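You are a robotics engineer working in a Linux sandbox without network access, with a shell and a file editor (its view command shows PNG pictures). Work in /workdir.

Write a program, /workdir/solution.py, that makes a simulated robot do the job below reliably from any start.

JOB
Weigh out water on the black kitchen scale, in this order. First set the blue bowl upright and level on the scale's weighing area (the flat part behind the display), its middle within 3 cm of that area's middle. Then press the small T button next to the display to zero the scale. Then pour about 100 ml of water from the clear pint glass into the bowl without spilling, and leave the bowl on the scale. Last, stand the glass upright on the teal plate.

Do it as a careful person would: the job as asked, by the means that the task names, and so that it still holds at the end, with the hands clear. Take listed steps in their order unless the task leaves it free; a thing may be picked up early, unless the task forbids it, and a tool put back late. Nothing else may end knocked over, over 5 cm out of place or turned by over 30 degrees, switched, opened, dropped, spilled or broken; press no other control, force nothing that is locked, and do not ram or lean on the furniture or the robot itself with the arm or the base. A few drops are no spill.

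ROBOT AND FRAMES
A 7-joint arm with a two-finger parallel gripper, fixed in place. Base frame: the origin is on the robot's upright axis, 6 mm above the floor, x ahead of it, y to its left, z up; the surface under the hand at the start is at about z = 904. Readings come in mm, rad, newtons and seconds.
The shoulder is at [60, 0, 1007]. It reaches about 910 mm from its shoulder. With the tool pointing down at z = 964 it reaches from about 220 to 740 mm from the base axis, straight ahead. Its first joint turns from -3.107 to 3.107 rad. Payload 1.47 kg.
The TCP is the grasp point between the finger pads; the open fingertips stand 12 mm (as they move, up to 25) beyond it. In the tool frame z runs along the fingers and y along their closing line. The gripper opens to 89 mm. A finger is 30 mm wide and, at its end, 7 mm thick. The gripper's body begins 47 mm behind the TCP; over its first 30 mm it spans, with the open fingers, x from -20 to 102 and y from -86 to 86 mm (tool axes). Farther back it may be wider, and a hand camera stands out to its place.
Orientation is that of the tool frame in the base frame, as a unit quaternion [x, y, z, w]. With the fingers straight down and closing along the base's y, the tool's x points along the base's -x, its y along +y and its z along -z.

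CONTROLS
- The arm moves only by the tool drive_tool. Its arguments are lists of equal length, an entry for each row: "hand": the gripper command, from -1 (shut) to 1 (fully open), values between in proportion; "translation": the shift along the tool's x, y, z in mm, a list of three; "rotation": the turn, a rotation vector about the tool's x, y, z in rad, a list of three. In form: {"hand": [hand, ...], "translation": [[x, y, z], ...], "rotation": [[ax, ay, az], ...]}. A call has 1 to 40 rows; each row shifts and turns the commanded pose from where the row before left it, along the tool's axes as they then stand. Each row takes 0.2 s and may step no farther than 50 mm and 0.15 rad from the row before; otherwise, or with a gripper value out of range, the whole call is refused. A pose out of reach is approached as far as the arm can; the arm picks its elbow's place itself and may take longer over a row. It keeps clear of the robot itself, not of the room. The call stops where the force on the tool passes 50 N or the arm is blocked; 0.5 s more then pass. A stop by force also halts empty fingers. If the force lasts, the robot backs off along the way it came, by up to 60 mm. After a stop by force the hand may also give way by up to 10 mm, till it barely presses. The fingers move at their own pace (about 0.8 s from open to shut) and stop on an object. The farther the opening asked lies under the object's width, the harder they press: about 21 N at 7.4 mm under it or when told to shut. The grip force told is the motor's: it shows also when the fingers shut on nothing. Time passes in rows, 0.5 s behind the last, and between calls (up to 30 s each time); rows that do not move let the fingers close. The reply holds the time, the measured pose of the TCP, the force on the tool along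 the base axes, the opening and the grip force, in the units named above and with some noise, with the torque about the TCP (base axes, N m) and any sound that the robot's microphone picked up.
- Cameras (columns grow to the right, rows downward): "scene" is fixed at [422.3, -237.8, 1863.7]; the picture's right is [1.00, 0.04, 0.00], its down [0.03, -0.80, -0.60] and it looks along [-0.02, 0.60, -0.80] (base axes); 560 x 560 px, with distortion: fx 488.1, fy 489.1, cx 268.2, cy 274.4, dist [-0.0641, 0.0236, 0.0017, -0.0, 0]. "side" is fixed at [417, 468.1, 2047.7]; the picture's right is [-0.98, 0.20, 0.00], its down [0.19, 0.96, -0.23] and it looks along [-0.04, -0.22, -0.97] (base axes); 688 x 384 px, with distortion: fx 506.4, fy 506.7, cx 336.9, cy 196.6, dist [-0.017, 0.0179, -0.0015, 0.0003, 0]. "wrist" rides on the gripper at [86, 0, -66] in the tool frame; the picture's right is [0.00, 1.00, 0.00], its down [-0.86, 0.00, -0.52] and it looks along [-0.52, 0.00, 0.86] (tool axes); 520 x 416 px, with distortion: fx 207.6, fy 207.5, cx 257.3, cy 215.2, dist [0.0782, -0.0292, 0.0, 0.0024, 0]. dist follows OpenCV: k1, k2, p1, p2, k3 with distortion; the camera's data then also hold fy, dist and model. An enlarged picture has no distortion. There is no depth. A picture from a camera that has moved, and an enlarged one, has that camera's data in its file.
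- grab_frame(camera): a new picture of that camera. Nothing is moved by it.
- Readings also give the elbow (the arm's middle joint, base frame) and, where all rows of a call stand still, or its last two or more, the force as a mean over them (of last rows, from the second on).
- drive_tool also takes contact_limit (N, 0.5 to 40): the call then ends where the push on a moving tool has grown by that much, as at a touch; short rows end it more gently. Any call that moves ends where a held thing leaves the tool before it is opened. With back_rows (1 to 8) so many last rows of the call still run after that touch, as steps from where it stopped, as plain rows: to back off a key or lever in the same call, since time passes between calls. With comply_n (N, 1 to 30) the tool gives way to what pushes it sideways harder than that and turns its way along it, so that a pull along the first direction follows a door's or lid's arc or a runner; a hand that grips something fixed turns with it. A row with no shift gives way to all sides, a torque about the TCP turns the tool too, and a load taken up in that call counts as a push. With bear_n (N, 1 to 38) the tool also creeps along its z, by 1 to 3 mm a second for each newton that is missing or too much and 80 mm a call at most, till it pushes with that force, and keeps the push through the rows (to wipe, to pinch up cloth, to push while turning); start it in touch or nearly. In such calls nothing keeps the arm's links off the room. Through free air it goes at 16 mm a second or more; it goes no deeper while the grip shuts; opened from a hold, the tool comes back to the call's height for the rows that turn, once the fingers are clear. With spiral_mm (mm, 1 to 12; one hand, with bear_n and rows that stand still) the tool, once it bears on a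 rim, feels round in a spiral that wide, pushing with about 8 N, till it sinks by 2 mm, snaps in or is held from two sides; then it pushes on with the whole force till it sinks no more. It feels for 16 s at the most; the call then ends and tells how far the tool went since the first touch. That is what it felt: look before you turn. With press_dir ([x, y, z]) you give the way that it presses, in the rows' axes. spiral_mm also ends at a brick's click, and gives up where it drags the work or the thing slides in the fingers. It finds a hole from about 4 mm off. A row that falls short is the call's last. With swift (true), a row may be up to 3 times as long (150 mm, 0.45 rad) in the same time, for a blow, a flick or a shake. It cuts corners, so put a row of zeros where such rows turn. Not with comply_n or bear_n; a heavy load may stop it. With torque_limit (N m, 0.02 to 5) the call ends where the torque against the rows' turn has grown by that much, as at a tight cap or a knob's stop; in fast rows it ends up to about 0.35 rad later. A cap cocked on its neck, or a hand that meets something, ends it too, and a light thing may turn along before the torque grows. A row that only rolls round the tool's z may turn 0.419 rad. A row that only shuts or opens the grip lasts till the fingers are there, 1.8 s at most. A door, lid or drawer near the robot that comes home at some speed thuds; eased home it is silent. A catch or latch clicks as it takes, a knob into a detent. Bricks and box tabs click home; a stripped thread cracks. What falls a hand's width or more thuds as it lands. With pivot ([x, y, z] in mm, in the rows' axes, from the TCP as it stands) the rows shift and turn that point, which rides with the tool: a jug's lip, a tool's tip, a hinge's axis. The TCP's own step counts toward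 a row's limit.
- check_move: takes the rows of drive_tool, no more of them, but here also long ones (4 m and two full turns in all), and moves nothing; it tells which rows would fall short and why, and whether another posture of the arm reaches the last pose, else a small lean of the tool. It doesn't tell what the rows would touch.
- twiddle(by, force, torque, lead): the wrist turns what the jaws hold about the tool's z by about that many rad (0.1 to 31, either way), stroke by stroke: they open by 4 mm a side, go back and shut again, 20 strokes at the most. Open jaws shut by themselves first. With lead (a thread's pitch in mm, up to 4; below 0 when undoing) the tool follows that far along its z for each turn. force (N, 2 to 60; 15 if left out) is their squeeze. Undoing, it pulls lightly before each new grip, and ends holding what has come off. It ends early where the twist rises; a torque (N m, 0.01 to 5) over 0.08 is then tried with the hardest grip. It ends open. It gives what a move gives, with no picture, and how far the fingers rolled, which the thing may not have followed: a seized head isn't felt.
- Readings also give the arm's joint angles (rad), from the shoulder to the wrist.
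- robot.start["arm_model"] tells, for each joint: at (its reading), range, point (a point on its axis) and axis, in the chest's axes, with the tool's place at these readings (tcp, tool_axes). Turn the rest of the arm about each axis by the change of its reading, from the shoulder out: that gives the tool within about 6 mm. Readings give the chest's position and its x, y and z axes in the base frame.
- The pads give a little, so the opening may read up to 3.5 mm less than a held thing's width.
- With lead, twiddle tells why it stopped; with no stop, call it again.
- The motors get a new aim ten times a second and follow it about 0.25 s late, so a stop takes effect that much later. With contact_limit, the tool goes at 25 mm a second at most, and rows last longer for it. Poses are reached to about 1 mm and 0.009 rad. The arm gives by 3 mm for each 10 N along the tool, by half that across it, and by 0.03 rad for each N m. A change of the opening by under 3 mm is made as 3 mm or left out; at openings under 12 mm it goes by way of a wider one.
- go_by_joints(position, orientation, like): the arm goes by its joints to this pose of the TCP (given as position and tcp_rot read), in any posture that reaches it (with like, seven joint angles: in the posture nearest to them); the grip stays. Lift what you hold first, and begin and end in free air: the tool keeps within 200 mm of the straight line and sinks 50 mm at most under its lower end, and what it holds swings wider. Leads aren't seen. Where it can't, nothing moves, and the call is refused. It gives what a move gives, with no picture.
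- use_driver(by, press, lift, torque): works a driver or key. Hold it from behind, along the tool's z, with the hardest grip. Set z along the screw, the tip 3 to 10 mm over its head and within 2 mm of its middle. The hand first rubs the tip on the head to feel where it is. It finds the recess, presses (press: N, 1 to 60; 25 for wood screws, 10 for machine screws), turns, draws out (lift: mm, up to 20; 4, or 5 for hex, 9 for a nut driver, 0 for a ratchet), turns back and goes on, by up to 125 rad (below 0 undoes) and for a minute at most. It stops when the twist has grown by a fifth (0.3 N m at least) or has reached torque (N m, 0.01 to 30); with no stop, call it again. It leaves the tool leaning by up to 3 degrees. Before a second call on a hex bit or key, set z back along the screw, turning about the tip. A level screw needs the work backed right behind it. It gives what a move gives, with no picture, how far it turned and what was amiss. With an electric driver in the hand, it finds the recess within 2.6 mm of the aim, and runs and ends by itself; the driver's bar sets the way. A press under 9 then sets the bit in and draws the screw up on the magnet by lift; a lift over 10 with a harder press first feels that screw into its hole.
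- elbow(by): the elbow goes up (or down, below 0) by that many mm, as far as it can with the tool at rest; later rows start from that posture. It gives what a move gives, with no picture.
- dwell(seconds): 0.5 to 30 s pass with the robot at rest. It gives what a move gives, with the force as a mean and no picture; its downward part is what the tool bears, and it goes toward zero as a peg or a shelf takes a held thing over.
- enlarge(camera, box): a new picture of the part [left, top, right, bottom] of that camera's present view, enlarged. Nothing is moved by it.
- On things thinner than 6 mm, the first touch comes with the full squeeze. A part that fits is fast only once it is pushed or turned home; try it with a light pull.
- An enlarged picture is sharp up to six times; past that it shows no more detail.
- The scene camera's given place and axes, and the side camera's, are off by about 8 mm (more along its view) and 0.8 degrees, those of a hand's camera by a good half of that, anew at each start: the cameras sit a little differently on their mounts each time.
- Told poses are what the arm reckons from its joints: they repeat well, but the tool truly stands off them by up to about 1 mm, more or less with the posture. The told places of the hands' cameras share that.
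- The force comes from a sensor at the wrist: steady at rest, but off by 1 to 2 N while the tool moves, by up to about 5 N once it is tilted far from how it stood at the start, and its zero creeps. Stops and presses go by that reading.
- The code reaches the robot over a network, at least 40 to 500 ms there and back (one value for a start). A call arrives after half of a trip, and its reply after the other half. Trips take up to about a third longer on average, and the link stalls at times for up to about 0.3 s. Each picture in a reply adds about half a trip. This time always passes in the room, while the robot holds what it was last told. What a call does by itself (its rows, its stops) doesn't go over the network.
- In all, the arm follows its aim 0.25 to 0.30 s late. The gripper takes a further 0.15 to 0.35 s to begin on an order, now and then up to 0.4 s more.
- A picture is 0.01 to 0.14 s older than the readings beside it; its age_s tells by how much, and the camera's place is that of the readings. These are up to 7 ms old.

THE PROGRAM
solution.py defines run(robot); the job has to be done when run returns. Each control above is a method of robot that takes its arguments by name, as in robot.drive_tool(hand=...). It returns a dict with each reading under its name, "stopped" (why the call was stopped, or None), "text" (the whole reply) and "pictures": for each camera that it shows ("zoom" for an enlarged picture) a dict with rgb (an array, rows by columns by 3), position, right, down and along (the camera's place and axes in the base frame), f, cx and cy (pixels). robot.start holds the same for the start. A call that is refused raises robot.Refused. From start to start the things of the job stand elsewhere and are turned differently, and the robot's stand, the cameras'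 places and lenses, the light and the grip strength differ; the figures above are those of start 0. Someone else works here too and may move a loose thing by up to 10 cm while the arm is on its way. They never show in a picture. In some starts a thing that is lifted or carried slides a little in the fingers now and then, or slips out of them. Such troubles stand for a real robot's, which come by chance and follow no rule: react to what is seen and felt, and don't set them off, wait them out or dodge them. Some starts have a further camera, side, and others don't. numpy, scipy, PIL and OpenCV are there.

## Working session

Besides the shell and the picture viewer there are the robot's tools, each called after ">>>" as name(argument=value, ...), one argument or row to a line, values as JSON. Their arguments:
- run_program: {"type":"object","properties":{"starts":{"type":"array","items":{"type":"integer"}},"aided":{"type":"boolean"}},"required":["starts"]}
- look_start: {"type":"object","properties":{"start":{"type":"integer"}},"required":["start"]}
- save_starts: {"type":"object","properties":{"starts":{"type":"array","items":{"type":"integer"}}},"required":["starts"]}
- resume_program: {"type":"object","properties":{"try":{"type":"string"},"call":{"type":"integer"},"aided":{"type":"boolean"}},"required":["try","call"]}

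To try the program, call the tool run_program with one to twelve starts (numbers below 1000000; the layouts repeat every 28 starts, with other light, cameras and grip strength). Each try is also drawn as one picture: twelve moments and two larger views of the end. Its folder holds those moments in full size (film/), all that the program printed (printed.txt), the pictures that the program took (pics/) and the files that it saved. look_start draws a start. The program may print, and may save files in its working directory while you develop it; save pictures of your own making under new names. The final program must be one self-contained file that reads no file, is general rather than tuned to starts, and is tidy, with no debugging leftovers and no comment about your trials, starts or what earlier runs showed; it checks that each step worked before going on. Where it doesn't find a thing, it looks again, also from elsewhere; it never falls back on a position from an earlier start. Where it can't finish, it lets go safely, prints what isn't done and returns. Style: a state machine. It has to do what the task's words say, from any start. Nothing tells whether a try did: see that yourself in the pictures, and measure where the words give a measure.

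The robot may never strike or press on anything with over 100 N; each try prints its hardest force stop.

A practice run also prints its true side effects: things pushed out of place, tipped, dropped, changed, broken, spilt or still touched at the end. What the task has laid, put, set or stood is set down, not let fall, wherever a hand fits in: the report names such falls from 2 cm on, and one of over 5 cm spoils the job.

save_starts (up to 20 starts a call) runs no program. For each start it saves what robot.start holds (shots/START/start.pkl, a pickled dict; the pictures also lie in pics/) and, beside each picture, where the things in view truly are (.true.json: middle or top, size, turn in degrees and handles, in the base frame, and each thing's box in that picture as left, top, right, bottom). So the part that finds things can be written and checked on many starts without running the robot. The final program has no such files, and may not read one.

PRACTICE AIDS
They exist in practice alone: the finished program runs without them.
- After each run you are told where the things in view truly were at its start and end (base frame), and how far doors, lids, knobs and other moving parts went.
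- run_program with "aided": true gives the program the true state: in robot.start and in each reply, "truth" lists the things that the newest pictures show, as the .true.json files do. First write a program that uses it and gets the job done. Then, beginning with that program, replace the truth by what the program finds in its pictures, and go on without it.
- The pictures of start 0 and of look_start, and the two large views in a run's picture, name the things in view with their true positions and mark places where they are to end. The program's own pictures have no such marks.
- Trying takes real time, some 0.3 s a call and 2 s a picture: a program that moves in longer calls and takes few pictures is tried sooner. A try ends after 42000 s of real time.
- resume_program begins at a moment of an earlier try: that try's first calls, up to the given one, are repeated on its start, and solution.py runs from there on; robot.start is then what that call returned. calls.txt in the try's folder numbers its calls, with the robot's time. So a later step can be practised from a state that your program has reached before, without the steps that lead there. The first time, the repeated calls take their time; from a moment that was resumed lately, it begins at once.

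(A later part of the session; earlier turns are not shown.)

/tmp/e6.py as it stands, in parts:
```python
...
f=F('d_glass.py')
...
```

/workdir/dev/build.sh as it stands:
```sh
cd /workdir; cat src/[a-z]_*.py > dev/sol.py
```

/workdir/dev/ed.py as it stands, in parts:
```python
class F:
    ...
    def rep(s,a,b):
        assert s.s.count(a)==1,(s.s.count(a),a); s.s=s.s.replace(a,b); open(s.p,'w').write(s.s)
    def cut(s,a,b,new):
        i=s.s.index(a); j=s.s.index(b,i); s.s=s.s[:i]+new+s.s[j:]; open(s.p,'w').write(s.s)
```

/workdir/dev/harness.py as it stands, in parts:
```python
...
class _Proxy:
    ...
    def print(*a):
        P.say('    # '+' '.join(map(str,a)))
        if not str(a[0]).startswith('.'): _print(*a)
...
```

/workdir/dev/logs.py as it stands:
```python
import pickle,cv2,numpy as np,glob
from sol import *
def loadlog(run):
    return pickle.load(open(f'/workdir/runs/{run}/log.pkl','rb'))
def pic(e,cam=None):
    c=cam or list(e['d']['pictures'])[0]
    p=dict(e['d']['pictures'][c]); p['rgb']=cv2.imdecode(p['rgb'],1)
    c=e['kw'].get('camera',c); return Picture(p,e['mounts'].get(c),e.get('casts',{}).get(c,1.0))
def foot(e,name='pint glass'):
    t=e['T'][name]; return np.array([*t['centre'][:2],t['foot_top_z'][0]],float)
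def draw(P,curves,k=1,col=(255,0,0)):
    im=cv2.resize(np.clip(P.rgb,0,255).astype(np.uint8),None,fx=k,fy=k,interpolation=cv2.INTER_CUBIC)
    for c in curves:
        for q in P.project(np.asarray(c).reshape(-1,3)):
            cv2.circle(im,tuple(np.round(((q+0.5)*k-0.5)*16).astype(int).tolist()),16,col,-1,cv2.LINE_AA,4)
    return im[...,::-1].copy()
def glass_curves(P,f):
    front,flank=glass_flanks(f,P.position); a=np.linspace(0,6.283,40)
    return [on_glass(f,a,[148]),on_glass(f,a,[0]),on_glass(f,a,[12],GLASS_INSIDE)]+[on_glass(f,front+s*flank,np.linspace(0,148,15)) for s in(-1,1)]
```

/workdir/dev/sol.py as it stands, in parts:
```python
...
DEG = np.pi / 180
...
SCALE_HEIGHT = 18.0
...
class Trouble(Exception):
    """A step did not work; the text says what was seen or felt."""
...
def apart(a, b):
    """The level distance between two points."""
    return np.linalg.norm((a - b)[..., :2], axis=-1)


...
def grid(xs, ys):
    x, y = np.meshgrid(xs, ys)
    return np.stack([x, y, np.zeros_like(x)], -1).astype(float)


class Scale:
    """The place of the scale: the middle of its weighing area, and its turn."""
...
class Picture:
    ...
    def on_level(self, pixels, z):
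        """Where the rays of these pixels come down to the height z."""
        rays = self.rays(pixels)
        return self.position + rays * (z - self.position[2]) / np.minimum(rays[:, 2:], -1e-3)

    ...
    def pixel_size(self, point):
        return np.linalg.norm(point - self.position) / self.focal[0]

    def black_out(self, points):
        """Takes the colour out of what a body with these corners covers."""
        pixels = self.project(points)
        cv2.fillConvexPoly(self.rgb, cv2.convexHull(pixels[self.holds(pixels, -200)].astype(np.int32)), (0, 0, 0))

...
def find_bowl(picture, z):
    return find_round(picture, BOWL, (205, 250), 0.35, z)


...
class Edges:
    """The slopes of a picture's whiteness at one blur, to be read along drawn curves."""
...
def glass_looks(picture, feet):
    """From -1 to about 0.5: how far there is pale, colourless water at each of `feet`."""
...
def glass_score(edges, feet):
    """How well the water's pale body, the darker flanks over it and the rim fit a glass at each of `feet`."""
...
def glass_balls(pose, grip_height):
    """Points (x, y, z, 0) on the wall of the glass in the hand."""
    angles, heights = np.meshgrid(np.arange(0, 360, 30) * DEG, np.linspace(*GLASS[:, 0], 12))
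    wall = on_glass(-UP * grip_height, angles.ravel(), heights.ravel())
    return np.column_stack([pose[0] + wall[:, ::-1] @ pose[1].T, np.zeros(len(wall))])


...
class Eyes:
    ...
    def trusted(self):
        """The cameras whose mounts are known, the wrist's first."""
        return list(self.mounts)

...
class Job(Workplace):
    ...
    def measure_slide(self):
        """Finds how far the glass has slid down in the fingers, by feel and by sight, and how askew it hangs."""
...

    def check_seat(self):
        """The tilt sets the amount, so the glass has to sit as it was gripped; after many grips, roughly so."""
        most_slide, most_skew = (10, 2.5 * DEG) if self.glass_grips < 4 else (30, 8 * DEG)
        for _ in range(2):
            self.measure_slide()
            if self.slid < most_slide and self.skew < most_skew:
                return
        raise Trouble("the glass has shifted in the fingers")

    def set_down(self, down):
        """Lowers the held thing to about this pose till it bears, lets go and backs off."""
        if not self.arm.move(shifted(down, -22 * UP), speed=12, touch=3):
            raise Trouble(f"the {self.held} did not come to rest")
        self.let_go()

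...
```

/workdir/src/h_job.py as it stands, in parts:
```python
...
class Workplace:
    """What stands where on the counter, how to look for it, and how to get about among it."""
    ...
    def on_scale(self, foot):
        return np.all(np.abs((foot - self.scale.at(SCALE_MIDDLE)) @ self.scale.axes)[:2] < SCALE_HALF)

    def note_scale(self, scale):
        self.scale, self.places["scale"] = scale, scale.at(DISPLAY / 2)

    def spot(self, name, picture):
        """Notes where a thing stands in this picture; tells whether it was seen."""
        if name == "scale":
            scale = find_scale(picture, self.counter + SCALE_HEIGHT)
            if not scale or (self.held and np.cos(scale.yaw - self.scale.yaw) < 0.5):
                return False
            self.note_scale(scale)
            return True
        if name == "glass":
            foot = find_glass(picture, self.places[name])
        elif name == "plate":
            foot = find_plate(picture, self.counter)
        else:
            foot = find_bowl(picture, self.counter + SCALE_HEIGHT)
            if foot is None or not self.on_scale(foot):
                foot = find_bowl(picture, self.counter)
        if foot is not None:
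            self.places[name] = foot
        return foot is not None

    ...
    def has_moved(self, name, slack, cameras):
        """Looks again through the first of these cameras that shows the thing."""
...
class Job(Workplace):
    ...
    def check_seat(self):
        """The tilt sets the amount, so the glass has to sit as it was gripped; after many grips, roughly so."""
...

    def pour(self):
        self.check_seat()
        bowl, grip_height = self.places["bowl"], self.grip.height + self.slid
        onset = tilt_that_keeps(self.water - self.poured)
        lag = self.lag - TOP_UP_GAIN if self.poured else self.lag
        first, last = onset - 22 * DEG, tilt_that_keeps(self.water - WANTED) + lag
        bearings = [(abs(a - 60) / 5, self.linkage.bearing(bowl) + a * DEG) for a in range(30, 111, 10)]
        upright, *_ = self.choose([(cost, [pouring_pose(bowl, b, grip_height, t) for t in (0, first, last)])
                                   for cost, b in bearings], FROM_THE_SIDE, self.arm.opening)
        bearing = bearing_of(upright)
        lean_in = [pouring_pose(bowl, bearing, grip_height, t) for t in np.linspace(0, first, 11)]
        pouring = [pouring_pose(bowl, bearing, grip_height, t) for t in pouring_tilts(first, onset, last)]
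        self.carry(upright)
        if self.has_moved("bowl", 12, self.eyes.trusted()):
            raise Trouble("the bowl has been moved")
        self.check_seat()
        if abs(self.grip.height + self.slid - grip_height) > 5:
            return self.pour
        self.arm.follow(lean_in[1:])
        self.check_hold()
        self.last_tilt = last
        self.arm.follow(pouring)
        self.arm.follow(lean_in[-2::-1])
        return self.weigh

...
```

```bash
cd /workdir && sed -n 275,305p src/h_job.py; cat src/d_glass.py src/e_water.py src/f_arm.py
```

```text
                raise Trouble(f"the {name} is no longer before the hand")
            shift = self.places[name] - place
            if np.linalg.norm(shift) > 10:
                self.back_off()
                return False
            if self.arm.move(backed(shifted(grip, shift), back), speed=25, touch=3):
                raise Trouble(f"the fingers met something on the way to the {name}")
        return True

    def take_up(self, name, lift):
        """Shuts the fingers on a thing and lifts it."""
        self.arm.set_opening(0)
        self.held, self.picked_at, self.last_opening = name, self.arm.pose, self.arm.opening
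        self.check_hold()
        self.way_out = None
        self.arm.move(raised_to(self.arm.pose, self.arm.pose[0][2] + lift), speed=60)
        self.check_hold()

    def is_holding(self):
        low, high = {"bowl": (1.5, 20), "glass": (60, 86)}[self.held]
        return low < self.arm.opening < high

    def check_hold(self):
        if not self.is_holding():
            raise Trouble(f"the {self.held} is not between the fingers")

    def measure_slide(self):
        """Finds how far the glass has slid down in the fingers, by feel and by sight, and how askew it hangs."""
        self.check_hold()
        farther = max(0.0, self.arm.opening - self.last_opening) / WIDENING
        felt, seen = self.grip.height + self.slid + farther, None
# ---------------------------------------------------------------- seeing the glass

HALF_RING = np.linspace(-1.35, 1.35, 12)
GLASS_SEEN = 0.43               # the least score that counts as a glass


class Edges:
    """The slopes of a picture's whiteness at one blur, to be read along drawn curves."""

    def __init__(self, picture, blur):
        self.picture = picture
        light = np.log(picture.rgb.min(axis=2) + 20)
        self.slopes = [ndimage.gaussian_filter(light, blur, order=o) * blur for o in ((0, 1), (1, 0))]

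    def along(self, curve, signed=False):
        """How well edges follow a curve (..., n, 3), from about 0 to 1.

        With `signed`, only edges count that are brighter on the curve's left.
        """
        pixels = self.picture.project(curve)
        way = unit(np.gradient(pixels, axis=-2) + 1e-9)
        gx, gy = (sample(s, pixels) for s in self.slopes)
        across, lengthwise = gx * way[..., 1] - gy * way[..., 0], gx * way[..., 0] + gy * way[..., 1]
        fit = ((across if signed else np.abs(across)) - np.abs(lengthwise)) / (np.hypot(gx, gy) + 0.03)
        return np.mean(np.maximum(fit, -0.2) * self.picture.holds(pixels), axis=-1)


def on_glass(feet, angles, heights, outline=GLASS):
    """Points on the wall of glasses that stand at `feet`."""
    heights = np.asarray(heights, float)
    ring = heading(angles) * radius_at(outline, heights)[..., None]
    return feet[..., None, :] + ring + heights[..., None] * UP


def glass_flanks(feet, eye):
    """The angle of the wall's side that faces the eye, and from there to its two flanks."""
    to_eye = eye - feet
    widening = (GLASS[1, 1] - GLASS[0, 1]) / GLASS[1, 0]
    cosine = (GLASS[0, 1] + widening * to_eye[..., 2]) / (apart(eye, feet) + 1e-6)
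    return np.arctan2(to_eye[..., 1], to_eye[..., 0])[..., None], np.arccos(np.clip(cosine, 0, 1))[..., None]


def glass_looks(picture, feet):
    """From -1 to about 0.5: how far there is pale, colourless water at each of `feet`."""
    front, _ = glass_flanks(feet, picture.position)
    arc = np.linspace(-1, 1, 7)
    water = picture.colour_at(on_glass(feet, front + 0.8 * arc, [24], GLASS_INSIDE)) + 10
    wall = picture.colour_at(on_glass(feet, front + np.pi + 2.3 * arc, [110])) + 10
    ground = picture.colour_at(feet[..., None, :] + 45 * heading(front + arc)) + 10
    paler = [np.clip(np.log(water.min(axis=0) / other.min(axis=0)) / 0.25, -1, 1) for other in (wall, ground)]
    tint = np.minimum(np.log(water.max(axis=0) / water.min(axis=0)) / 0.4, 1)
    return (np.mean(paler, axis=0) - tint) / 2


def glass_score(edges, feet):
    """How well the water's pale body, the darker flanks over it and the rim fit a glass at each of `feet`."""
    front, flank = glass_flanks(feet, edges.picture.position)
    score = 0.3 * edges.along(on_glass(feet, front + HALF_RING, GLASS_INSIDE[:1, 0], GLASS_INSIDE), signed=True)
    for side, half in ((-1, 0), (1, np.pi)):
        wet = on_glass(feet, front + side * flank, np.linspace(14, 38, 5)[::side], GLASS_INSIDE)
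        waist = on_glass(feet, front + side * flank, np.linspace(45, 80, 5))
        dry = on_glass(feet, front + side * flank, np.linspace(85, 142, 7)[::-side])
        score += 0.07 * edges.along(wet, signed=True) + 0.05 * edges.along(waist)
        score += 0.1 * edges.along(dry) + 0.04 * edges.along(dry, signed=True)
        score += 0.09 * edges.along(on_glass(feet, front + half + HALF_RING, GLASS[1:, 0]))
    return score + 0.11 * glass_looks(edges.picture, feet)


def guess_glass(pictures, z, ruled_out):
    """The place on the level z where these pictures together show a glass best, or None."""
    feet = grid(np.arange(-250, 1050, 6), np.arange(-1050, 1050, 6)) + UP * z
    possible = within_reach(feet) & np.all([apart(feet, place) > 70 for place in ruled_out], axis=0)
    votes = np.zeros(feet.shape[:2])
    for picture in pictures:
        shown = possible & picture.holds(picture.project(feet + UP * 70))
        if shown.any():
            scores = np.zeros_like(votes)
            scores[shown] = glass_score(Edges(picture, 1.0), feet[shown])
            votes += np.maximum(ndimage.maximum_filter(scores, 5) - 0.3, 0)
    return feet.reshape(-1, 3)[np.argmax(ndimage.uniform_filter(votes, 5))] if votes.max() > 0.1 else None


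def find_glass(picture, near, span=120):
    """The foot of the glass that stands about `near`, on the same level; or None."""
    feet = near + grid(*[np.arange(-span, span + 1, 3)] * 2).reshape(-1, 3)
    feet = feet[picture.holds(picture.project(feet + UP * 70)) & (apart(feet, picture.position) > 70)]
    if not len(feet):
        return None
    coarse, fine = (Edges(picture, max(0.8, blur / picture.pixel_size(near))) for blur in (2.2, 1.3))
    scores = glass_score(coarse, feet)
    best, best_score = None, GLASS_SEEN
    for _ in range(5):
        foot = feet[np.argmax(scores)]
        scores[apart(feet, foot) < 15] -= 1
        about = foot + grid(*[np.arange(-4, 4.1, 0.5)] * 2).reshape(-1, 3)
        local = glass_score(fine, about)
        if local.max() > best_score:
            best, best_score = about[np.argmax(local)], local.max()
    return best


def glass_in_hand(picture, tool, least, most):
    """How far over its foot the glass is held and how askew, by its rim and flanks; None if they are not seen."""
    rim, heights = -UP * GLASS[1, 0], np.linspace(100, 145, 16)
    arcs = [(-0.8, 0.8, GLASS_INSIDE), (-0.8, 0.8, GLASS), (1.0, 2.4, GLASS), (2.4, 3.9, GLASS), (3.9, 5.3, GLASS)]
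    curves = [on_glass(rim, np.full(16, side * 48 * DEG), heights) for side in (-1, 1)]
    curves += [on_glass(rim, np.linspace(a, b, 16), GLASS[1:, 0], outline) for a, b, outline in arcs]
    curves = np.array(curves)[..., ::-1] * [1, 1, -1]       # along the tool's axes, angle 0 toward the camera
    eye = (picture.position - tool[0]) @ tool[1]

    def fits(edges, guesses):
        """Scores guesses: the rim's middle in the tool's frame, and the glass's pitch and roll in degrees."""
        leans = turn(np.insert(guesses[:, 3:], 0, 0, axis=1) * DEG)
        points = guesses[:, None, None, :3] + curves @ leans.transpose(0, 2, 1)[:, None]
        edge_on = np.sum((eye - guesses[:, :3]) * leans[:, :, 0], axis=1) < 3       # any one line fits such a rim
        unlikely = 0.006 * np.abs(guesses[:, 3:]).sum(axis=1) + 0.1 * edge_on
        return edges.along(tool[0] + points @ tool[1].T).mean(axis=1) - unlikely

    coarse, fine = Edges(picture, 3.0), Edges(picture, 1.3)
    steps, found = np.array(list(itertools.product((-1, 0, 1), repeat=5))), []
    for pitch, roll in itertools.product((-5, 0, 5), (-3, 0, 3)):
        guesses = np.array(list(itertools.product(GLASS[1, 0] - np.arange(least, most, 1.5), roll + np.arange(-3, 4, 2),
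                                                  np.arange(-15, 11, 1.5), [pitch], [roll])))
        scores = fits(coarse, guesses)
        for _ in range(1 if pitch or roll else 4):
            guess = guesses[np.argmax(scores)]
            scores[np.abs(guesses - guess).max(axis=1) < 2.5] = -1
            for edges, size in ((coarse, 0.7), (fine, 0.7), (fine, 0.5), (fine, 0.5), (fine, 0.3)):
                local = fits(edges, guess + size * steps)
                guess = guess + size * steps[np.argmax(local)]
            found.append((local.max(), GLASS[1, 0] - guess[0], np.abs(guess[3:]).max() * DEG))
    score, height, skew = max(found)
    return (height, skew) if score > 0.27 else None


# ---------------------------------------------------------------- the water

SLICE = 0.1
SLICE_HEIGHTS = np.arange(GLASS_INSIDE[0, 0] + SLICE / 2, GLASS_INSIDE[1, 0], SLICE)
SLICE_RADII = radius_at(GLASS_INSIDE, SLICE_HEIGHTS)
RIM_UNDERSIDE = 147.0


def water_line(picture, foot):
    """(clearness, height) of the water line in a glass that is seen from its side."""
    front, _ = glass_flanks(foot, picture.position)
    heights, angles = np.arange(0, 160, 0.1), np.linspace(-1.1, 1.1, 80)
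    wall = picture.grey_at(on_glass(foot, front + angles, heights[:, None], GLASS_INSIDE))
    rise = 5 * ndimage.gaussian_filter1d(np.log(wall + 20), 5, axis=0, order=1)

    def lowest_edge(slopes, low, high):
        strength = np.median(slopes, axis=1) * ((heights > low) & (heights < high))
        clear = (strength > 0.03) & (strength == ndimage.maximum_filter1d(strength, 15))
        return (strength[clear][0], heights[clear][0]) if clear.any() else (0.0, (low + high) / 2)

    floor = GLASS_INSIDE[0, 0]
    bottom, line = lowest_edge(rise, floor - 4, floor + 4), lowest_edge(-rise, 20, 135)
    rim = lowest_edge(rise[:, np.abs(angles) > 0.6], RIM_UNDERSIDE - 4.5, RIM_UNDERSIDE + 4.5)
    return bottom[0] * line[0], np.interp(line[1], [bottom[1], rim[1]], [floor, RIM_UNDERSIDE])


def water_in_glass(picture, foot):
    """The ml in a glass that stands about on this foot, or None if no water line shows."""
    feet = foot + grid(*[(-1.5, 0, 1.5)] * 2).reshape(-1, 3)
    clearness, height = max(water_line(picture, place) for place in feet)
    if not clearness:
        return None
    return np.sum(np.pi * SLICE_RADII[SLICE_HEIGHTS < height] ** 2) * SLICE / 1000


def water_kept(tilt):
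    """The ml that the glass holds at this tilt when it is full to its lip."""
    top, lip = GLASS_INSIDE[1]
    dry = np.clip((lip - (top - SLICE_HEIGHTS) / np.tan(tilt)) / SLICE_RADII, -1, 1)
    return np.sum(SLICE_RADII ** 2 * (np.arccos(dry) - dry * np.sqrt(1 - dry ** 2))) * SLICE / 1000


def tilt_that_keeps(volume):
    low, high = 10 * DEG, 88 * DEG
    volume = np.clip(volume, water_kept(high) + 1, water_kept(low) - 1)
    return brentq(lambda tilt: water_kept(tilt) - volume, low, high)


# ---------------------------------------------------------------- the arm

ROW_TIME = 0.2
FULL_OPENING = 89.0
SHUT_TIP = 25.0                 # from the TCP to the shut fingertips
FROM_ABOVE = np.array([0.0, 0.0, 0.0, 1.6, 0.0, 1.3, -1.2])      # joint angles, facing straight ahead
FROM_THE_SIDE = np.array([-0.4, 0.2, 0.0, 2.0, 1.9, 1.2, -2.0])
MAST = np.array([-98.0, 177.0, 0.0])                             # the pole on the robot's own stand


class Linkage:
    """The arm's kinematics, from the model that the robot tells."""

    def __init__(self, start):
        model, chest = start["arm_model"], np.array(start["chest position"])
        self.zero, self.limits = np.array(model["at"]), np.array(model["range"]) + [0.12, -0.12]
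        self.limits[3] = 0.45, 2.85     # the elbow neither stretched nor folded up
        self.points, self.directions = np.array(model["point"]) + chest, unit(np.array(model["axis"]))
        self.tcp, self.tool = np.array(model["tcp"]) + chest, np.array(model["tool_axes"]).T
        self.shoulder = self.points[0]

    def bearing(self, point):
        return np.arctan2(*(point - self.shoulder)[1::-1])

    def chain(self, angles):
        """The tool's pose, and a point and the direction of each joint's axis."""
        axes, shift, points, directions = np.eye(3), np.zeros(3), [], []
        steps = turn(self.directions * (angles - self.zero)[:, None])
        for point, direction, step in zip(self.points, self.directions, steps):
            points.append(axes @ point + shift)
            directions.append(axes @ direction)
            shift, axes = shift + axes @ (point - step @ point), axes @ step
        return (axes @ self.tcp + shift, axes @ self.tool), np.array(points), np.array(directions)

    def solve(self, pose, posture):
        """Joint angles for a pose, elbow up and near this posture; None if out of reach."""
        angles = posture + np.eye(7)[0] * self.bearing(pose[0])
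        ease = np.array([1, 1, 0.05, 1, 1, 1, 1])
        for _ in range(40):
            (position, axes), points, directions = self.chain(angles)
            miss = np.concatenate([(pose[0] - position) / 300, axes @ turn_between(axes, pose[1])])
            if np.linalg.norm(miss) < 2e-3:
                return angles if apart(points[2:4], MAST).min() > 135 else None
            slopes = np.vstack([np.cross(directions, position - points).T / 300, directions.T]) * ease
            step = ease * (slopes.T @ np.linalg.solve(slopes @ slopes.T + 1e-3 * np.eye(6), miss))
            angles = np.clip(angles + step * min(1, 0.4 / np.abs(step).max()), *self.limits.T)
        return None

    def balls(self, angles):
        """Balls (x, y, z, radius) that cover the wrist and the forearm."""
        (position, axes), points, directions = self.chain(angles)
        elbow, wrist = points[3], points[5]
        middles = [wrist + side * directions[5] for side in (-45, 0, 45)]
        middles += [(wrist + position - 200 * axes[:, 2]) / 2]
        forearm = np.linspace(wrist, elbow, 6)[1:]
        return np.vstack([np.column_stack([middles, [52] * 4]), np.column_stack([forearm, [70] * 5])])


def hand_balls(pose, opening):
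    """Balls (x, y, z, radius) that cover the fingers, the gripper and its camera."""
    tip, half = SHUT_TIP - 13 * (opening / FULL_OPENING) ** 2, opening / 2
    balls = [(86, 0, -70, 24), (60, 0, -100, 18), (0, 0, -160, 42), (0, 0, -200, 45), (0, 0, -245, 47)]
    for side in (-1, 1):
        balls += [(x, side * (half + 5), tip - back, 7) for x in (-8, 8) for back in (7, 20, 33, 46)]
        balls += [(0, side * (half + 18), tip - 58, 16), (0, side * (half + 29), tip - 78, 16)]
        balls += [(x, side * 32, -74, 22) for x in (-15, 15)]
        balls += [(0, side * 16, z, 39) for z in (-95, -125)]
    balls = np.array(balls, float)
    return np.column_stack([pose[0] + balls[:, :3] @ pose[1].T, balls[:, 3]])


def glass_balls(pose, grip_height):
    """Points (x, y, z, 0) on the wall of the glass in the hand."""
    angles, heights = np.meshgrid(np.arange(0, 360, 30) * DEG, np.linspace(*GLASS[:, 0], 12))
    wall = on_glass(-UP * grip_height, angles.ravel(), heights.ravel())
    return np.column_stack([pose[0] + wall[:, ::-1] @ pose[1].T, np.zeros(len(wall))])


def gap_to_round(balls, foot, outline):
    """The least room between any of the balls and a round thing."""
    heights = np.linspace(0, outline[-1, 0], 15)
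    aside = np.maximum(apart(balls[:, :3], foot)[:, None] - radius_at(outline, heights), 0)
    return np.min(np.hypot(aside, balls[:, 2:3] - foot[2] - heights) - balls[:, 3:])


def gap_to_scale(balls, scale):
    local = (balls[:, :3] - scale.at(SCALE_MIDDLE)) @ scale.axes
    outside = np.maximum(np.column_stack([np.abs(local[:, :2]) - SCALE_HALF, local[:, 2]]), 0)
    return np.min(np.linalg.norm(outside, axis=1) - balls[:, 3])


def shifted(pose, by):
    return pose[0] + by, pose[1]


def raised_to(pose, z):
    return shifted(pose, UP * max(0.0, z - pose[0][2]))


def backed(pose, by):
    return shifted(pose, -by * pose[1][:, 2])


def between(a, b, shares):
    twist = turn_between(a[1], b[1])
    return [(a[0] + s * (b[0] - a[0]), a[1] @ turn(s * twist)) for s in shares]


class Arm:
    """Moves in base-frame poses, and keeps the newest readings."""

    def __init__(self, robot):
        self.robot, self.linkage, self.hand = robot, Linkage(robot.start), 1.0
        self.note(robot.start)

    def note(self, reply):
        self.pose = np.array(reply["position"], float), Rotation.from_quat(reply["tcp_rot"]).as_matrix()
        self.angles, self.opening = np.array(reply["joint angles"]), reply["gripper_width"]
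        return reply["stopped"]

    def rows(self, poses):
        steps = list(zip([self.pose, *poses], poses))
        return {"hand": [self.hand] * len(steps),
                "translation": [(a[1].T @ (b[0] - a[0])).tolist() for a, b in steps],
                "rotation": [turn_between(a[1], b[1]).tolist() for a, b in steps]}

    def follow(self, poses, touch=None):
        """Goes through the poses, one a row.  With `touch` (N), tells whether a touch ended it."""
        options = {"contact_limit": touch} if touch else {}
        for first in range(0, len(poses), 40):
            stopped = self.note(self.robot.drive_tool(**self.rows(poses[first:first + 40]), **options))
            if stopped and touch and "as much as was asked" in stopped:
                return True
            if stopped:
                raise Trouble(stopped)
        position, axes = poses[-1]
        if np.linalg.norm(self.pose[0] - position) > 12 or np.linalg.norm(turn_between(self.pose[1], axes)) > 0.06:
            raise Trouble("the hand fell short of its aim")
        return False

    def line(self, pose, speed, rate):
        """Poses along a straight line that start and end softly (speed in mm/s, rate in rad/s)."""
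        seconds = max(np.linalg.norm(pose[0] - self.pose[0]) / speed,
                      np.linalg.norm(turn_between(self.pose[1], pose[1])) / rate)
        pace = np.concatenate([[0.3, 0.7], np.ones(max(0, int(np.ceil(seconds / ROW_TIME)) - 2)), [0.7, 0.3]])
        return between(self.pose, pose, np.cumsum(pace) / pace.sum())

    def move(self, pose, speed=200.0, rate=0.65, touch=None):
        return self.follow(self.line(pose, speed, rate), touch)

    def swing(self, pose, angles):
        """Goes by the joints, in free air."""
        try:
            stopped = self.note(self.robot.go_by_joints(
                position=pose[0].tolist(), orientation=Rotation.from_matrix(pose[1]).as_quat().tolist(),
                like=angles.tolist()))
        except self.robot.Refused:
            lowest = min(self.pose[0][2], pose[0][2])
            count = int(np.abs(angles - self.angles).sum() / 0.06) + 2
            way = [self.linkage.chain(a)[0] for a in np.linspace(self.angles, angles, count)]
            stopped = self.follow([raised_to(p, lowest) for p in way] + [pose])
        if stopped:
            raise Trouble(stopped)

    def set_opening(self, opening, wait=True):
        self.hand = float(np.clip(2 * opening / FULL_OPENING - 1, -1, 1))
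        if wait:
            self.follow([self.pose] * 3)
```

```bash
cd /workdir && grep -n -B22 -A1 "no longer before" runs/021_start118/log.txt | cut -c1-190; cat dev/ed.py
```

```text
154-110  869s go_by_joints: pick_glass>locate>look_closely>face>travel_over t=154.2 p=[85, -268, 1169] w=88.7/0.0 F=[-1.4, -0.2, 1.6] q=[-1.9, -1.2, -0.0, 2.6, 0.6, 1.3, -2.3]
155-111  871s grab_frame:wrist pick_glass>locate>look_closely
156-    # .spot glass True [ 0.5  2.5 -0. ]
157-112  877s go_by_joints: pick_glass>travel_over         t=157.1 p=[71, -367, 1169] w=88.7/0.0 F=[-1.3, -0.7, 3.4] q=[-2.2, -0.4, -0.1, 2.5, 1.4, 1.8, -2.1]
158-113  880s drive_tool:  pick_glass                     t=158.3 p=[71, -367, 1169] w=88.7/0.0 F=[-1.23, -0.72, 3.29] q=[-2.2, -0.4, -0.1, 2.5, 1.4, 1.8, -2.1]
159-114  881s grab_frame:wrist pick_glass>has_moved          
160-    # .spot glass True [-2.  2. -0.]
161-115  886s drive_tool:  pick_glass                     t=160.4 p=[72, -367, 1103] w=88.7/0.0 F=[-1.2, -0.4, 3.3] q=[-2.2, -0.3, -0.1, 2.5, 1.4, 1.8, -2.3]
162-116  887s grab_frame:wrist pick_glass>has_moved          
163-    # .spot glass True [-1.  1. -0.]
164-117  891s drive_tool:  pick_glass                     t=162.6 p=[71, -368, 1049] w=88.7/0.1 F=[-1.3, -0.8, 3.6] q=[-2.2, -0.2, -0.1, 2.6, 1.3, 1.7, -2.4]
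165-118  893s grab_frame:wrist pick_glass>has_moved          
166-    # .spot glass True [-1.5  1.  -0. ]
167-119  897s drive_tool:  pick_glass                     t=164.8 p=[70, -367, 990] w=88.7/0.0 F=[-1.4, -0.8, 3.3] q=[-2.1, -0.0, -0.1, 2.6, 1.3, 1.7, -2.6]
168-120  898s grab_frame:wrist pick_glass>close_in           
169-    # .spot glass True [-1.5  0.5 -0. ]
170-121  903s drive_tool:  pick_glass>close_in            t=167.1 p=[91, -379, 989] w=88.7/0.0 F=[-1.2, -0.8, 3.3] q=[-2.1, -0.0, -0.1, 2.6, 1.4, 1.7, -2.6]
171-122  905s grab_frame:wrist pick_glass>close_in           
172-    # .spot glass True [-1.  1. -0.]
173-123  911s drive_tool:  pick_glass>close_in            t=170.5 p=[114, -389, 989] w=88.7/0.0 F=[-1.5, -0.8, 3.1] q=[-2.0, -0.0, -0.1, 2.6, 1.5, 1.6, -2.6]
174-124  913s grab_frame:wrist pick_glass>close_in           
175-    # .spot glass False False
176:    # Trouble: the glass is no longer before the hand.
177-125  917s drive_tool:  recover>back_off               t=172.6 p=[70, -368, 990] w=88.7/0.0 F=[-1.1, -0.7, 3.2] q=[-2.1, -0.0, -0.2, 2.6, 1.3, 1.7, -2.6]
class F:
    def __init__(s,p): s.p='/workdir/src/'+p; s.s=open(s.p).read()
    def rep(s,a,b):
        assert s.s.count(a)==1,(s.s.count(a),a); s.s=s.s.replace(a,b); open(s.p,'w').write(s.s)
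    def cut(s,a,b,new):
        i=s.s.index(a); j=s.s.index(b,i); s.s=s.s[:i]+new+s.s[j:]; open(s.p,'w').write(s.s)
```

```bash
cd /workdir/dev && cat > /tmp/v.py <<'E'
import sys; sys.path.insert(0,'/workdir/dev')
from logs import *
L=loadlog('021_start118')
ims=[]
for i in (120,122,124):
    P=pic(L[i]); f=foot(L[i])
    fine=Edges(P,max(0.8,1.3/P.pixel_size(f)))
    about=f+grid(*[np.arange(-4,4.1,0.5)]*2).reshape(-1,3)
    s=glass_score(fine,about); print(i,s.max(),about[s.argmax()]-f,glass_looks(P,about[s.argmax()]))
    ims.append(draw(P,glass_curves(P,f),1))
cv2.imwrite('/tmp/v1.png',np.hstack(ims))
E
python3 /tmp/v.py; sed -n 177,260p /workdir/runs/021_start118/log.txt | grep '#' | tr '\n' ' '
```

```text
120 0.5543315342667359 [-1.5  0.5  0. ] 0.31745908
122 0.48295411838833263 [-1.  1.  0.] 0.34357828
124 0.4245211848312031 [-1.5  1.   0. ] 0.3498931
    # .spot glass True [ 0.5  2.  -0. ]     # .spot scale True [ 1.7  0.7 -0. ]     # .reading 74     # .spot bowl True [ 2.3  2.7 -0. ]     # The scale shows 74 g.     # .spot plate True [ 1.6  2.5 -0. ]     # .spot glass True [ 0.5  2.5 -0. ]     # .spot glass True [-1.5  1.5 -0. ]     # .spot glass True [-1.  1. -0.]     # .spot glass True [-2.  1. -0.]     # .spot glass True [-2.  1. -0.]     # .spot glass True [-0.5  0.5 -0. ]     # .spot glass True [-1.5  0.5 -0. ]     # .grip -0.2 0.0     # .spot bowl False False     # .spot bowl True [ 1.   0.8 -0. ]     # .grip -1.2 0.3     # .grip -0.4 0.3     # .reading 99     # The scale shows 99 g.     # .grip -0.7 0.4     # .grip -1.0 0.5     # .spot plate True [ 5.  6. -0.]     # .grip -0.5 0.2     # .spot plate True [ 4.3  5.7 -0. ]     # .grip -1.1 0.5 
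```

View /tmp/v1.png

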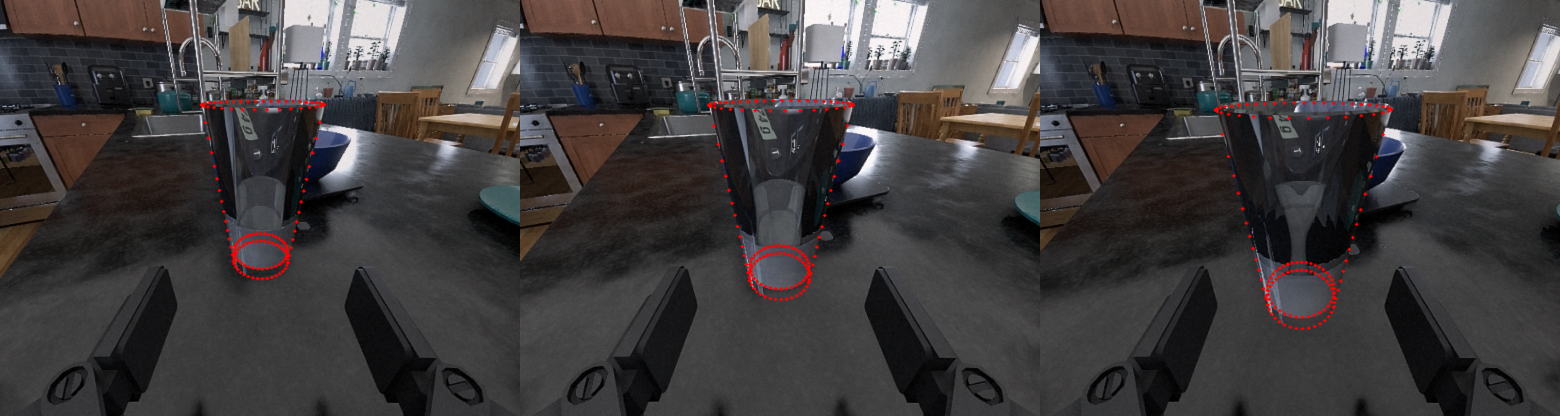

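```bash
cd /workdir/dev && cat > /tmp/v.py <<'E'
import sys; sys.path.insert(0,'/workdir/dev')
from logs import *
import multiprocessing as mp, os
def one(run):
    L=loadlog(run); rng=np.random.default_rng(0); T=[];Fa=[]
    for i,e in enumerate(L):
        if e['name']=='grab_frame' and e['kw']['camera']=='wrist' and (e['where'] in('pick_glass>close_in','pick_glass>has_moved') or e['where'].endswith('look_closely')) and 'pint glass' in e['T']:
            P=pic(e); f=foot(e)
            fine=Edges(P,max(0.8,1.3/P.pixel_size(f)))
            g=grid(*[np.arange(-4,4.1,1)]*2).reshape(-1,3)
            kind=0 if 'look' in e['where'] else 1
            if kind: T.append((glass_score(fine,f+g).max(),run,i))
            for k in range(25):
                px=rng.uniform([150,100],[370,320]); q=P.on_level(px,f[2])[0]
                if apart(q,f)>15 and 70<apart(q,P.position)<500:
                    Fa.append((glass_score(fine,q+g).max(),kind,apart(q,f)))
    return T,Fa
runs=[os.path.basename(r) for r in glob.glob('/workdir/runs/021_*')+glob.glob('/workdir/runs/016_*')]
with mp.Pool(8) as p: R=p.map(one,runs)
T=sorted(t for r in R for t in r[0]); Fa=np.array([t for r in R for t in r[1]])
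print(len(T),T[:12])
for k in(0,1):
    s=Fa[Fa[:,1]==k,0]; print(k,len(s),np.percentile(s,[50,90,99,99.9,100]).round(3),[(t,(s>t).sum()) for t in(.3,.33,.35,.38,.43)])
E
python3 /tmp/v.py
```

```text
252 [(np.float64(0.4148570010884128), '021_start118', 124), (np.float64(0.4318346018867306), '021_start118', 152), (np.float64(0.44959497291308975), '021_start118', 150), (np.float64(0.45713053643686474), '021_start118', 80), (np.float64(0.47809985092668683), '021_start118', 78), (np.float64(0.482074246772447), '021_start118', 70), (np.float64(0.48295411838833263), '021_start118', 122), (np.float64(0.4898563219664775), '021_start118', 68), (np.float64(0.5018383007172779), '021_start118', 118), (np.float64(0.5076696824918369), '021_start118', 142), (np.float64(0.5105359705787207), '021_start126', 125), (np.float64(0.5125258843386611), '016_start14', 134)]
0 5662 [0.012 0.081 0.179 0.312 0.431] [(0.3, np.int64(10)), (0.33, np.int64(5)), (0.35, np.int64(5)), (0.38, np.int64(2)), (0.43, np.int64(1))]
1 3803 [0.041 0.146 0.278 0.372 0.397] [(0.3, np.int64(20)), (0.33, np.int64(12)), (0.35, np.int64(8)), (0.38, np.int64(4)), (0.43, np.int64(0))]
```

```bash
cd /workdir/dev && python3 - <<'E'
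from ed import F
d=F('d_glass.py')
d.rep('''GLASS_SEEN = 0.43               # the least score that counts as a glass
''','''GLASS_SEEN = 0.43               # the least score that counts as a glass
AS_EXPECTED = 0.08              # added to the score of a glass that stands just where it was thought to
''')
d.rep('''        if local.max() > best_score:
            best, best_score = about[np.argmax(local)], local.max()
''','''        foot = about[np.argmax(local)]
        score = local.max() + AS_EXPECTED * (apart(foot, near) < 5)
        if score > best_score:
            best, best_score = foot, score
''')
h=F('h_job.py')
h.rep('''            foot = find_bowl(picture, self.counter + SCALE_HEIGHT)
            if foot is None or not self.on_scale(foot):
                foot = find_bowl(picture, self.counter)
        if foot''','''            foot = self.standing_bowl(picture)
        if foot''')
h.rep('''    def note_scale(self, scale):''','''    def standing_bowl(self, picture):
        """The bowl's foot, on the scale or on the counter beside it; or None."""
        for height in (SCALE_HEIGHT, 0):
            foot = find_bowl(picture, self.counter + height)
            if foot is not None and self.on_scale(foot) == (height > 0):
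                return foot
        return None

    def note_scale(self, scale):''')
E
cd /workdir; grep -h "spot bowl True" runs/021_*/log.txt runs/016_*/log.txt | awk '{print}' | python3 -c "
import sys,re,numpy as np
A=np.array([[float(x) for x in re.search(r'\[(.*)\]',l).group(1).split()] for l in sys.stdin])
bad=A[np.abs(A).max(axis=1)>6]; print(len(A),bad)"; grep -c "pour>has_moved" runs/021_*/log.txt; grep -A1 "pour>has_moved" runs/021_*/log.txt runs/016_*/log.txt -h | grep -v '^--' | awk '/grab/{c=$3} /#/{print c,$4}' | sort | uniq -c
```

```text
244 [[ -7.6  17.8 -17.2]
 [ -6.7  16.6 -17.2]
 [ -6.6  16.4 -17.2]
 [ -6.6  16.4 -17.2]
 [ -7.6  17.7 -17.2]
 [ -6.7  16.5 -17.2]
 [ -6.7  16.6 -17.2]
 [ -6.7  16.7 -17.2]
 [  1.   18.3   0.4]]
runs/021_start115/log.txt:8
runs/021_start116/log.txt:6
runs/021_start117/log.txt:2
runs/021_start118/log.txt:4
runs/021_start119/log.txt:20
runs/021_start120/log.txt:2
runs/021_start121/log.txt:2
runs/021_start122/log.txt:2
runs/021_start123/log.txt:2
runs/021_start124/log.txt:2
runs/021_start125/log.txt:4
runs/021_start126/log.txt:2
      1 grab_frame:scene False
     48 grab_frame:scene True
     49 grab_frame:wrist False
```

```bash
cd /workdir; grep -H "Trouble" runs/01[1-9]_*/printed.txt runs/02*/printed.txt | grep -v 021_start119 | sed 's/printed.txt://' | cut -c1-150; grep -B12 "\[ 1.  18.3  0.4\]" runs/021_*/log.txt runs/016_*/log.txt | cut -c1-220
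```

```text
runs/011_start10/    raise Trouble("the fingers did not shut on the bowl's wall")
runs/011_start10/<run_path>.Trouble: the fingers did not shut on the bowl's wall
runs/012_start14/Trouble: the bowl is no longer before the hand.
runs/012_start14/Trouble: the bowl is no longer before the hand.
runs/012_start14/Trouble: the bowl is no longer before the hand.
runs/012_start14/Trouble: the bowl is no longer before the hand.
runs/012_start16/Trouble: the bowl has been moved.
runs/012_start25/Trouble: the water line is not seen.
runs/013_start26/Trouble: the glass has slid too far in the fingers.
runs/014_start14/Trouble: the glass is no longer before the hand.
runs/014_start14/Trouble: the glass is no longer before the hand.
runs/014_start14/Trouble: the glass is not to be seen upright anywhere.
runs/014_start14/Trouble: the glass is not to be seen upright anywhere.
runs/014_start14/Trouble: the glass is not to be seen upright anywhere.
runs/014_start14/Trouble: the glass is not to be seen upright anywhere.
runs/014_start14/Trouble: the glass is not to be seen upright anywhere.
runs/014_start14/Trouble: the glass is not to be seen upright anywhere.
runs/014_start29/Trouble: the scale is not to be seen upright anywhere.
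runs/014_start29/Trouble: the scale is not to be seen upright anywhere.
runs/014_start29/Trouble: the scale is not to be seen upright anywhere.
runs/014_start29/Trouble: the scale is not to be seen upright anywhere.
runs/014_start29/Trouble: the scale is not to be seen upright anywhere.
runs/014_start29/Trouble: the scale is not to be seen upright anywhere.
runs/014_start29/Trouble: the scale is not to be seen upright anywhere.
runs/014_start29/Trouble: the scale is not to be seen upright anywhere.
runs/014_start30/Trouble: the hand fell short of its aim.
runs/014_start30/Trouble: the glass does not stand in the middle of the plate.
runs/014_start30/Trouble: there is no clear way for the hand.
runs/014_start30/Trouble: there is no clear way for the hand.
runs/014_start30/Trouble: there is no clear way for the hand.
runs/014_start30/Trouble: there is no clear way for the hand.
runs/014_start30/Trouble: there is no clear way for the hand.
runs/014_start30/Trouble: there is no clear way for the hand.
runs/014_start33/Trouble: the hand fell short of its aim.
runs/014_start34/Trouble: the bowl has been moved.
runs/014_start34/Trouble: the glass does not stand in the middle of the plate.
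runs/014_start34/Trouble: the glass is no longer before the hand.
runs/014_start34/Trouble: the glass is no longer before the hand.
runs/014_start34/Trouble: the glass is no longer before the hand.
runs/014_start34/Trouble: the glass is no longer before the hand.
runs/014_start34/Trouble: the glass is no longer before the hand.
runs/014_start34/Trouble: the glass is no longer before the hand.
runs/014_start35/Trouble: the bowl has been moved.
runs/014_start36/Trouble: stopped in row 20: the held thing left the tool; the commanded pose is now the measured one.
runs/014_start37/Trouble: the glass is not to be seen upright anywhere.
runs/014_start37/Trouble: the glass is not to be seen upright anywhere.
runs/014_start37/Trouble: the glass is not to be seen upright anywhere.
runs/014_start37/Trouble: the glass is not to be seen upright anywhere.
runs/014_start37/Trouble: the glass is not to be seen upright anywhere.
runs/014_start37/Trouble: the glass is not to be seen upright anywhere.
runs/014_start37/Trouble: the glass is not to be seen upright anywhere.
runs/014_start39/Trouble: the hand fell short of its aim.
runs/016_start14/Trouble: the bowl has been moved.
runs/016_start42/Trouble: the glass has slid too far in the fingers.
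runs/016_start44/Trouble: the bowl has been moved.
runs/016_start45/Trouble: the bowl has been moved.
runs/017_start105/Trouble: the bowl has been moved.
runs/017_start107/Trouble: the bowl has been moved.
runs/017_start110/Trouble: the bowl has been moved.
runs/019_start104/Trouble: the bowl has been moved.
runs/021_start116/Trouble: the bowl has been moved.
runs/021_start116/Trouble: the glass has shifted in the fingers.
runs/021_start118/Trouble: the glass is no longer before the hand.
runs/021_start125/Trouble: the glass has shifted in the fingers.
runs/016_start44/log.txt-    # .rough bowl True [ 0.3 -2.8  0.4]
runs/016_start44/log.txt-    # .rough glass True [0.  7.  0.4]
runs/016_start44/log.txt-    # .spot plate True [-5.2 -1.   0.4]
runs/016_start44/log.txt-    # .rough plate True [-5.2 -1.   0.4]
runs/016_start44/log.txt- 23   43s go_by_joints: pick_bowl>locate>look_closely>face>travel_over t=21.1 p=[139, 580, 1176] w=88.8/0.1 F=[-0.4, 0.2, 0.6] q=[1.4, 0.2, 0.0, 1.2, 0.1, 1.4, -1.7]
runs/016_start44/log.txt- 24   45s grab_frame:wrist pick_bowl>locate>look_closely 
runs/016_start44/log.txt-    # .spot bowl True [-2.2 -0.7  0.4]
runs/016_start44/log.txt- 25   48s drive_tool:  pick_bowl                      t=23.9 p=[117, 530, 1059] w=35.5/0.3 F=[-0.3, 0.4, 0.6] q=[1.4, -0.1, 0.1, 2.0, 0.0, 0.9, -1.6]
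runs/016_start44/log.txt- 26   49s grab_frame:wrist pick_bowl>close_in            
runs/016_start44/log.txt-    # .spot bowl True [-2.4 -0.3  0.4]
runs/016_start44/log.txt- 27   53s drive_tool:  pick_bowl>close_in             t=26.6 p=[119, 541, 1031] w=35.5/0.1 F=[-0.2, 0.2, 0.8] q=[1.4, -0.0, 0.1, 2.0, 0.0, 0.8, -1.6] [bowl [120, 574, 948] tilt 0]
runs/016_start44/log.txt- 28   54s grab_frame:wrist pick_bowl>close_in             [bowl [115, 539, 948] tilt 0]
runs/016_start44/log.txt:    # .spot bowl True [ 1.  18.3  0.4]
```

```bash
cd /workdir/dev && python3 - <<'E'
from ed import F
h=F('h_job.py')
h.rep('''    def pour(self):
        self.check_seat()
''','''    def check_ready_to_pour(self):
        if self.has_moved("bowl", 12, self.eyes.trusted()[::-1]):
            raise Trouble("the bowl has been moved")
        self.check_seat()

    def pour(self):
        self.check_ready_to_pour()
''')
h.rep('''        if self.has_moved("bowl", 12, self.eyes.trusted()):
            raise Trouble("the bowl has been moved")
        self.check_seat()
''','''        self.check_ready_to_pour()
''')
E
cd /workdir && sh dev/build.sh; cat > /tmp/v.py <<'E'
import sys; sys.path.insert(0,'/workdir/dev')
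from logs import *
import multiprocessing as mp, os
def one(run):
    L=loadlog(run); out=[]
    for i,e in enumerate(L):
        if e['name']=='grab_frame' and e['where'].split('>')[0] in('pour','weigh','place_glass'):
            c=e['kw']['camera']
            if c not in e['mounts']: continue
            if c=='wrist' and not e['where'].startswith('pour'): continue
            P=pic(e); f=foot(e,'prep bowl')
            if c=='wrist':
                d=[x['d'] for x in L[:i] if 'position' in x['d']][-1]
                pose=np.array(d['position']),Rotation.from_quat(d['tcp_rot']).as_matrix()
                P.black_out(glass_balls(pose,70)[:,:3])
            t=e['T']['kitchen scale pan']
            W=Workplace.__new__(Workplace); W.scale=Scale(t['top'],t['yaw']*DEG); W.counter=W.scale.pan[2]-18
            g=W.standing_bowl(P)
            out.append((c,None if g is None else float(apart(g,f)),run,i))
    return out
runs=[os.path.basename(r) for r in glob.glob('/workdir/runs/021_*')+glob.glob('/workdir/runs/016_*')]
with mp.Pool(8) as p: R=sum(p.map(one,runs),[])
for c in('wrist','scene','side'):
    r=[x for x in R if x[0]==c]; s=sorted(x[1:] for x in r if x[1] is not None)
    print(c,len(r),len(s),s[-4:])
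E
python3 /tmp/v.py
```

```text
wrist 142 10 [(5.010916371040612, '016_start44', 101), (7.834725720243523, '016_start14', 101), (7.938893321929367, '021_start120', 81), (11.667048456622272, '021_start117', 84)]
scene 55 46 [(4.741153971453497, '021_start124', 87), (5.11681285837979, '021_start116', 104), (5.357574603414767, '021_start116', 193), (5.609692244892038, '021_start116', 148)]
side 42 41 [(2.2838415383740664, '021_start118', 177), (2.339484288755866, '021_start118', 174), (2.8634882784096605, '021_start123', 106), (2.883090698062138, '021_start123', 103)]
```

```bash
cd /workdir/dev && python3 - <<'E'
from ed import F
h=F('h_job.py')
h.cut('    def check_seat(self):','    def set_down(self, down):','')
h.cut('    def check_ready_to_pour(self):','    def pour(self):','''    def check_ready_to_pour(self):
        """The bowl has to stand as it stood, and the glass to sit as it was gripped; after many grips, roughly so."""
        most_shift, most_slide, most_skew = (12, 10, 2.5 * DEG) if self.glass_grips < 4 else (25, 30, 8 * DEG)
        if self.has_moved("bowl", most_shift, self.eyes.trusted()[::-1]):
            raise Trouble("the bowl has been moved")
        for _ in range(2):
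            self.measure_slide()
            if self.slid < most_slide and self.skew < most_skew:
                return
        raise Trouble("the glass has shifted in the fingers")

''')
E
cd /workdir && sh dev/build.sh && cp dev/sol.py solution.py && grep -n check_seat solution.py; awk 'length>120' solution.py; python3 -m pyflakes solution.py 2>&1 | head; wc -l solution.py; cd dev && timeout 500 python3 mock.py 0 2>&1 | tail -8
```

```text
python3.13: No module named pyflakes
1463 solution.py
118  70.0 (4, 'place_bowl') [] 0.8s
119  70.0 (4, 'place_bowl') [] 0.8s
120  70.0 (4, 'place_bowl') [] 0.8s
121  70.0 (4, 'place_bowl') [] 0.8s
122  70.0 (4, 'place_bowl') [] 0.8s
123  70.0 (4, 'place_bowl') [] 0.8s
124  70.0 (4, 'place_bowl') [] 0.9s
125  70.0 (4, 'place_bowl') [] 1.0s
```

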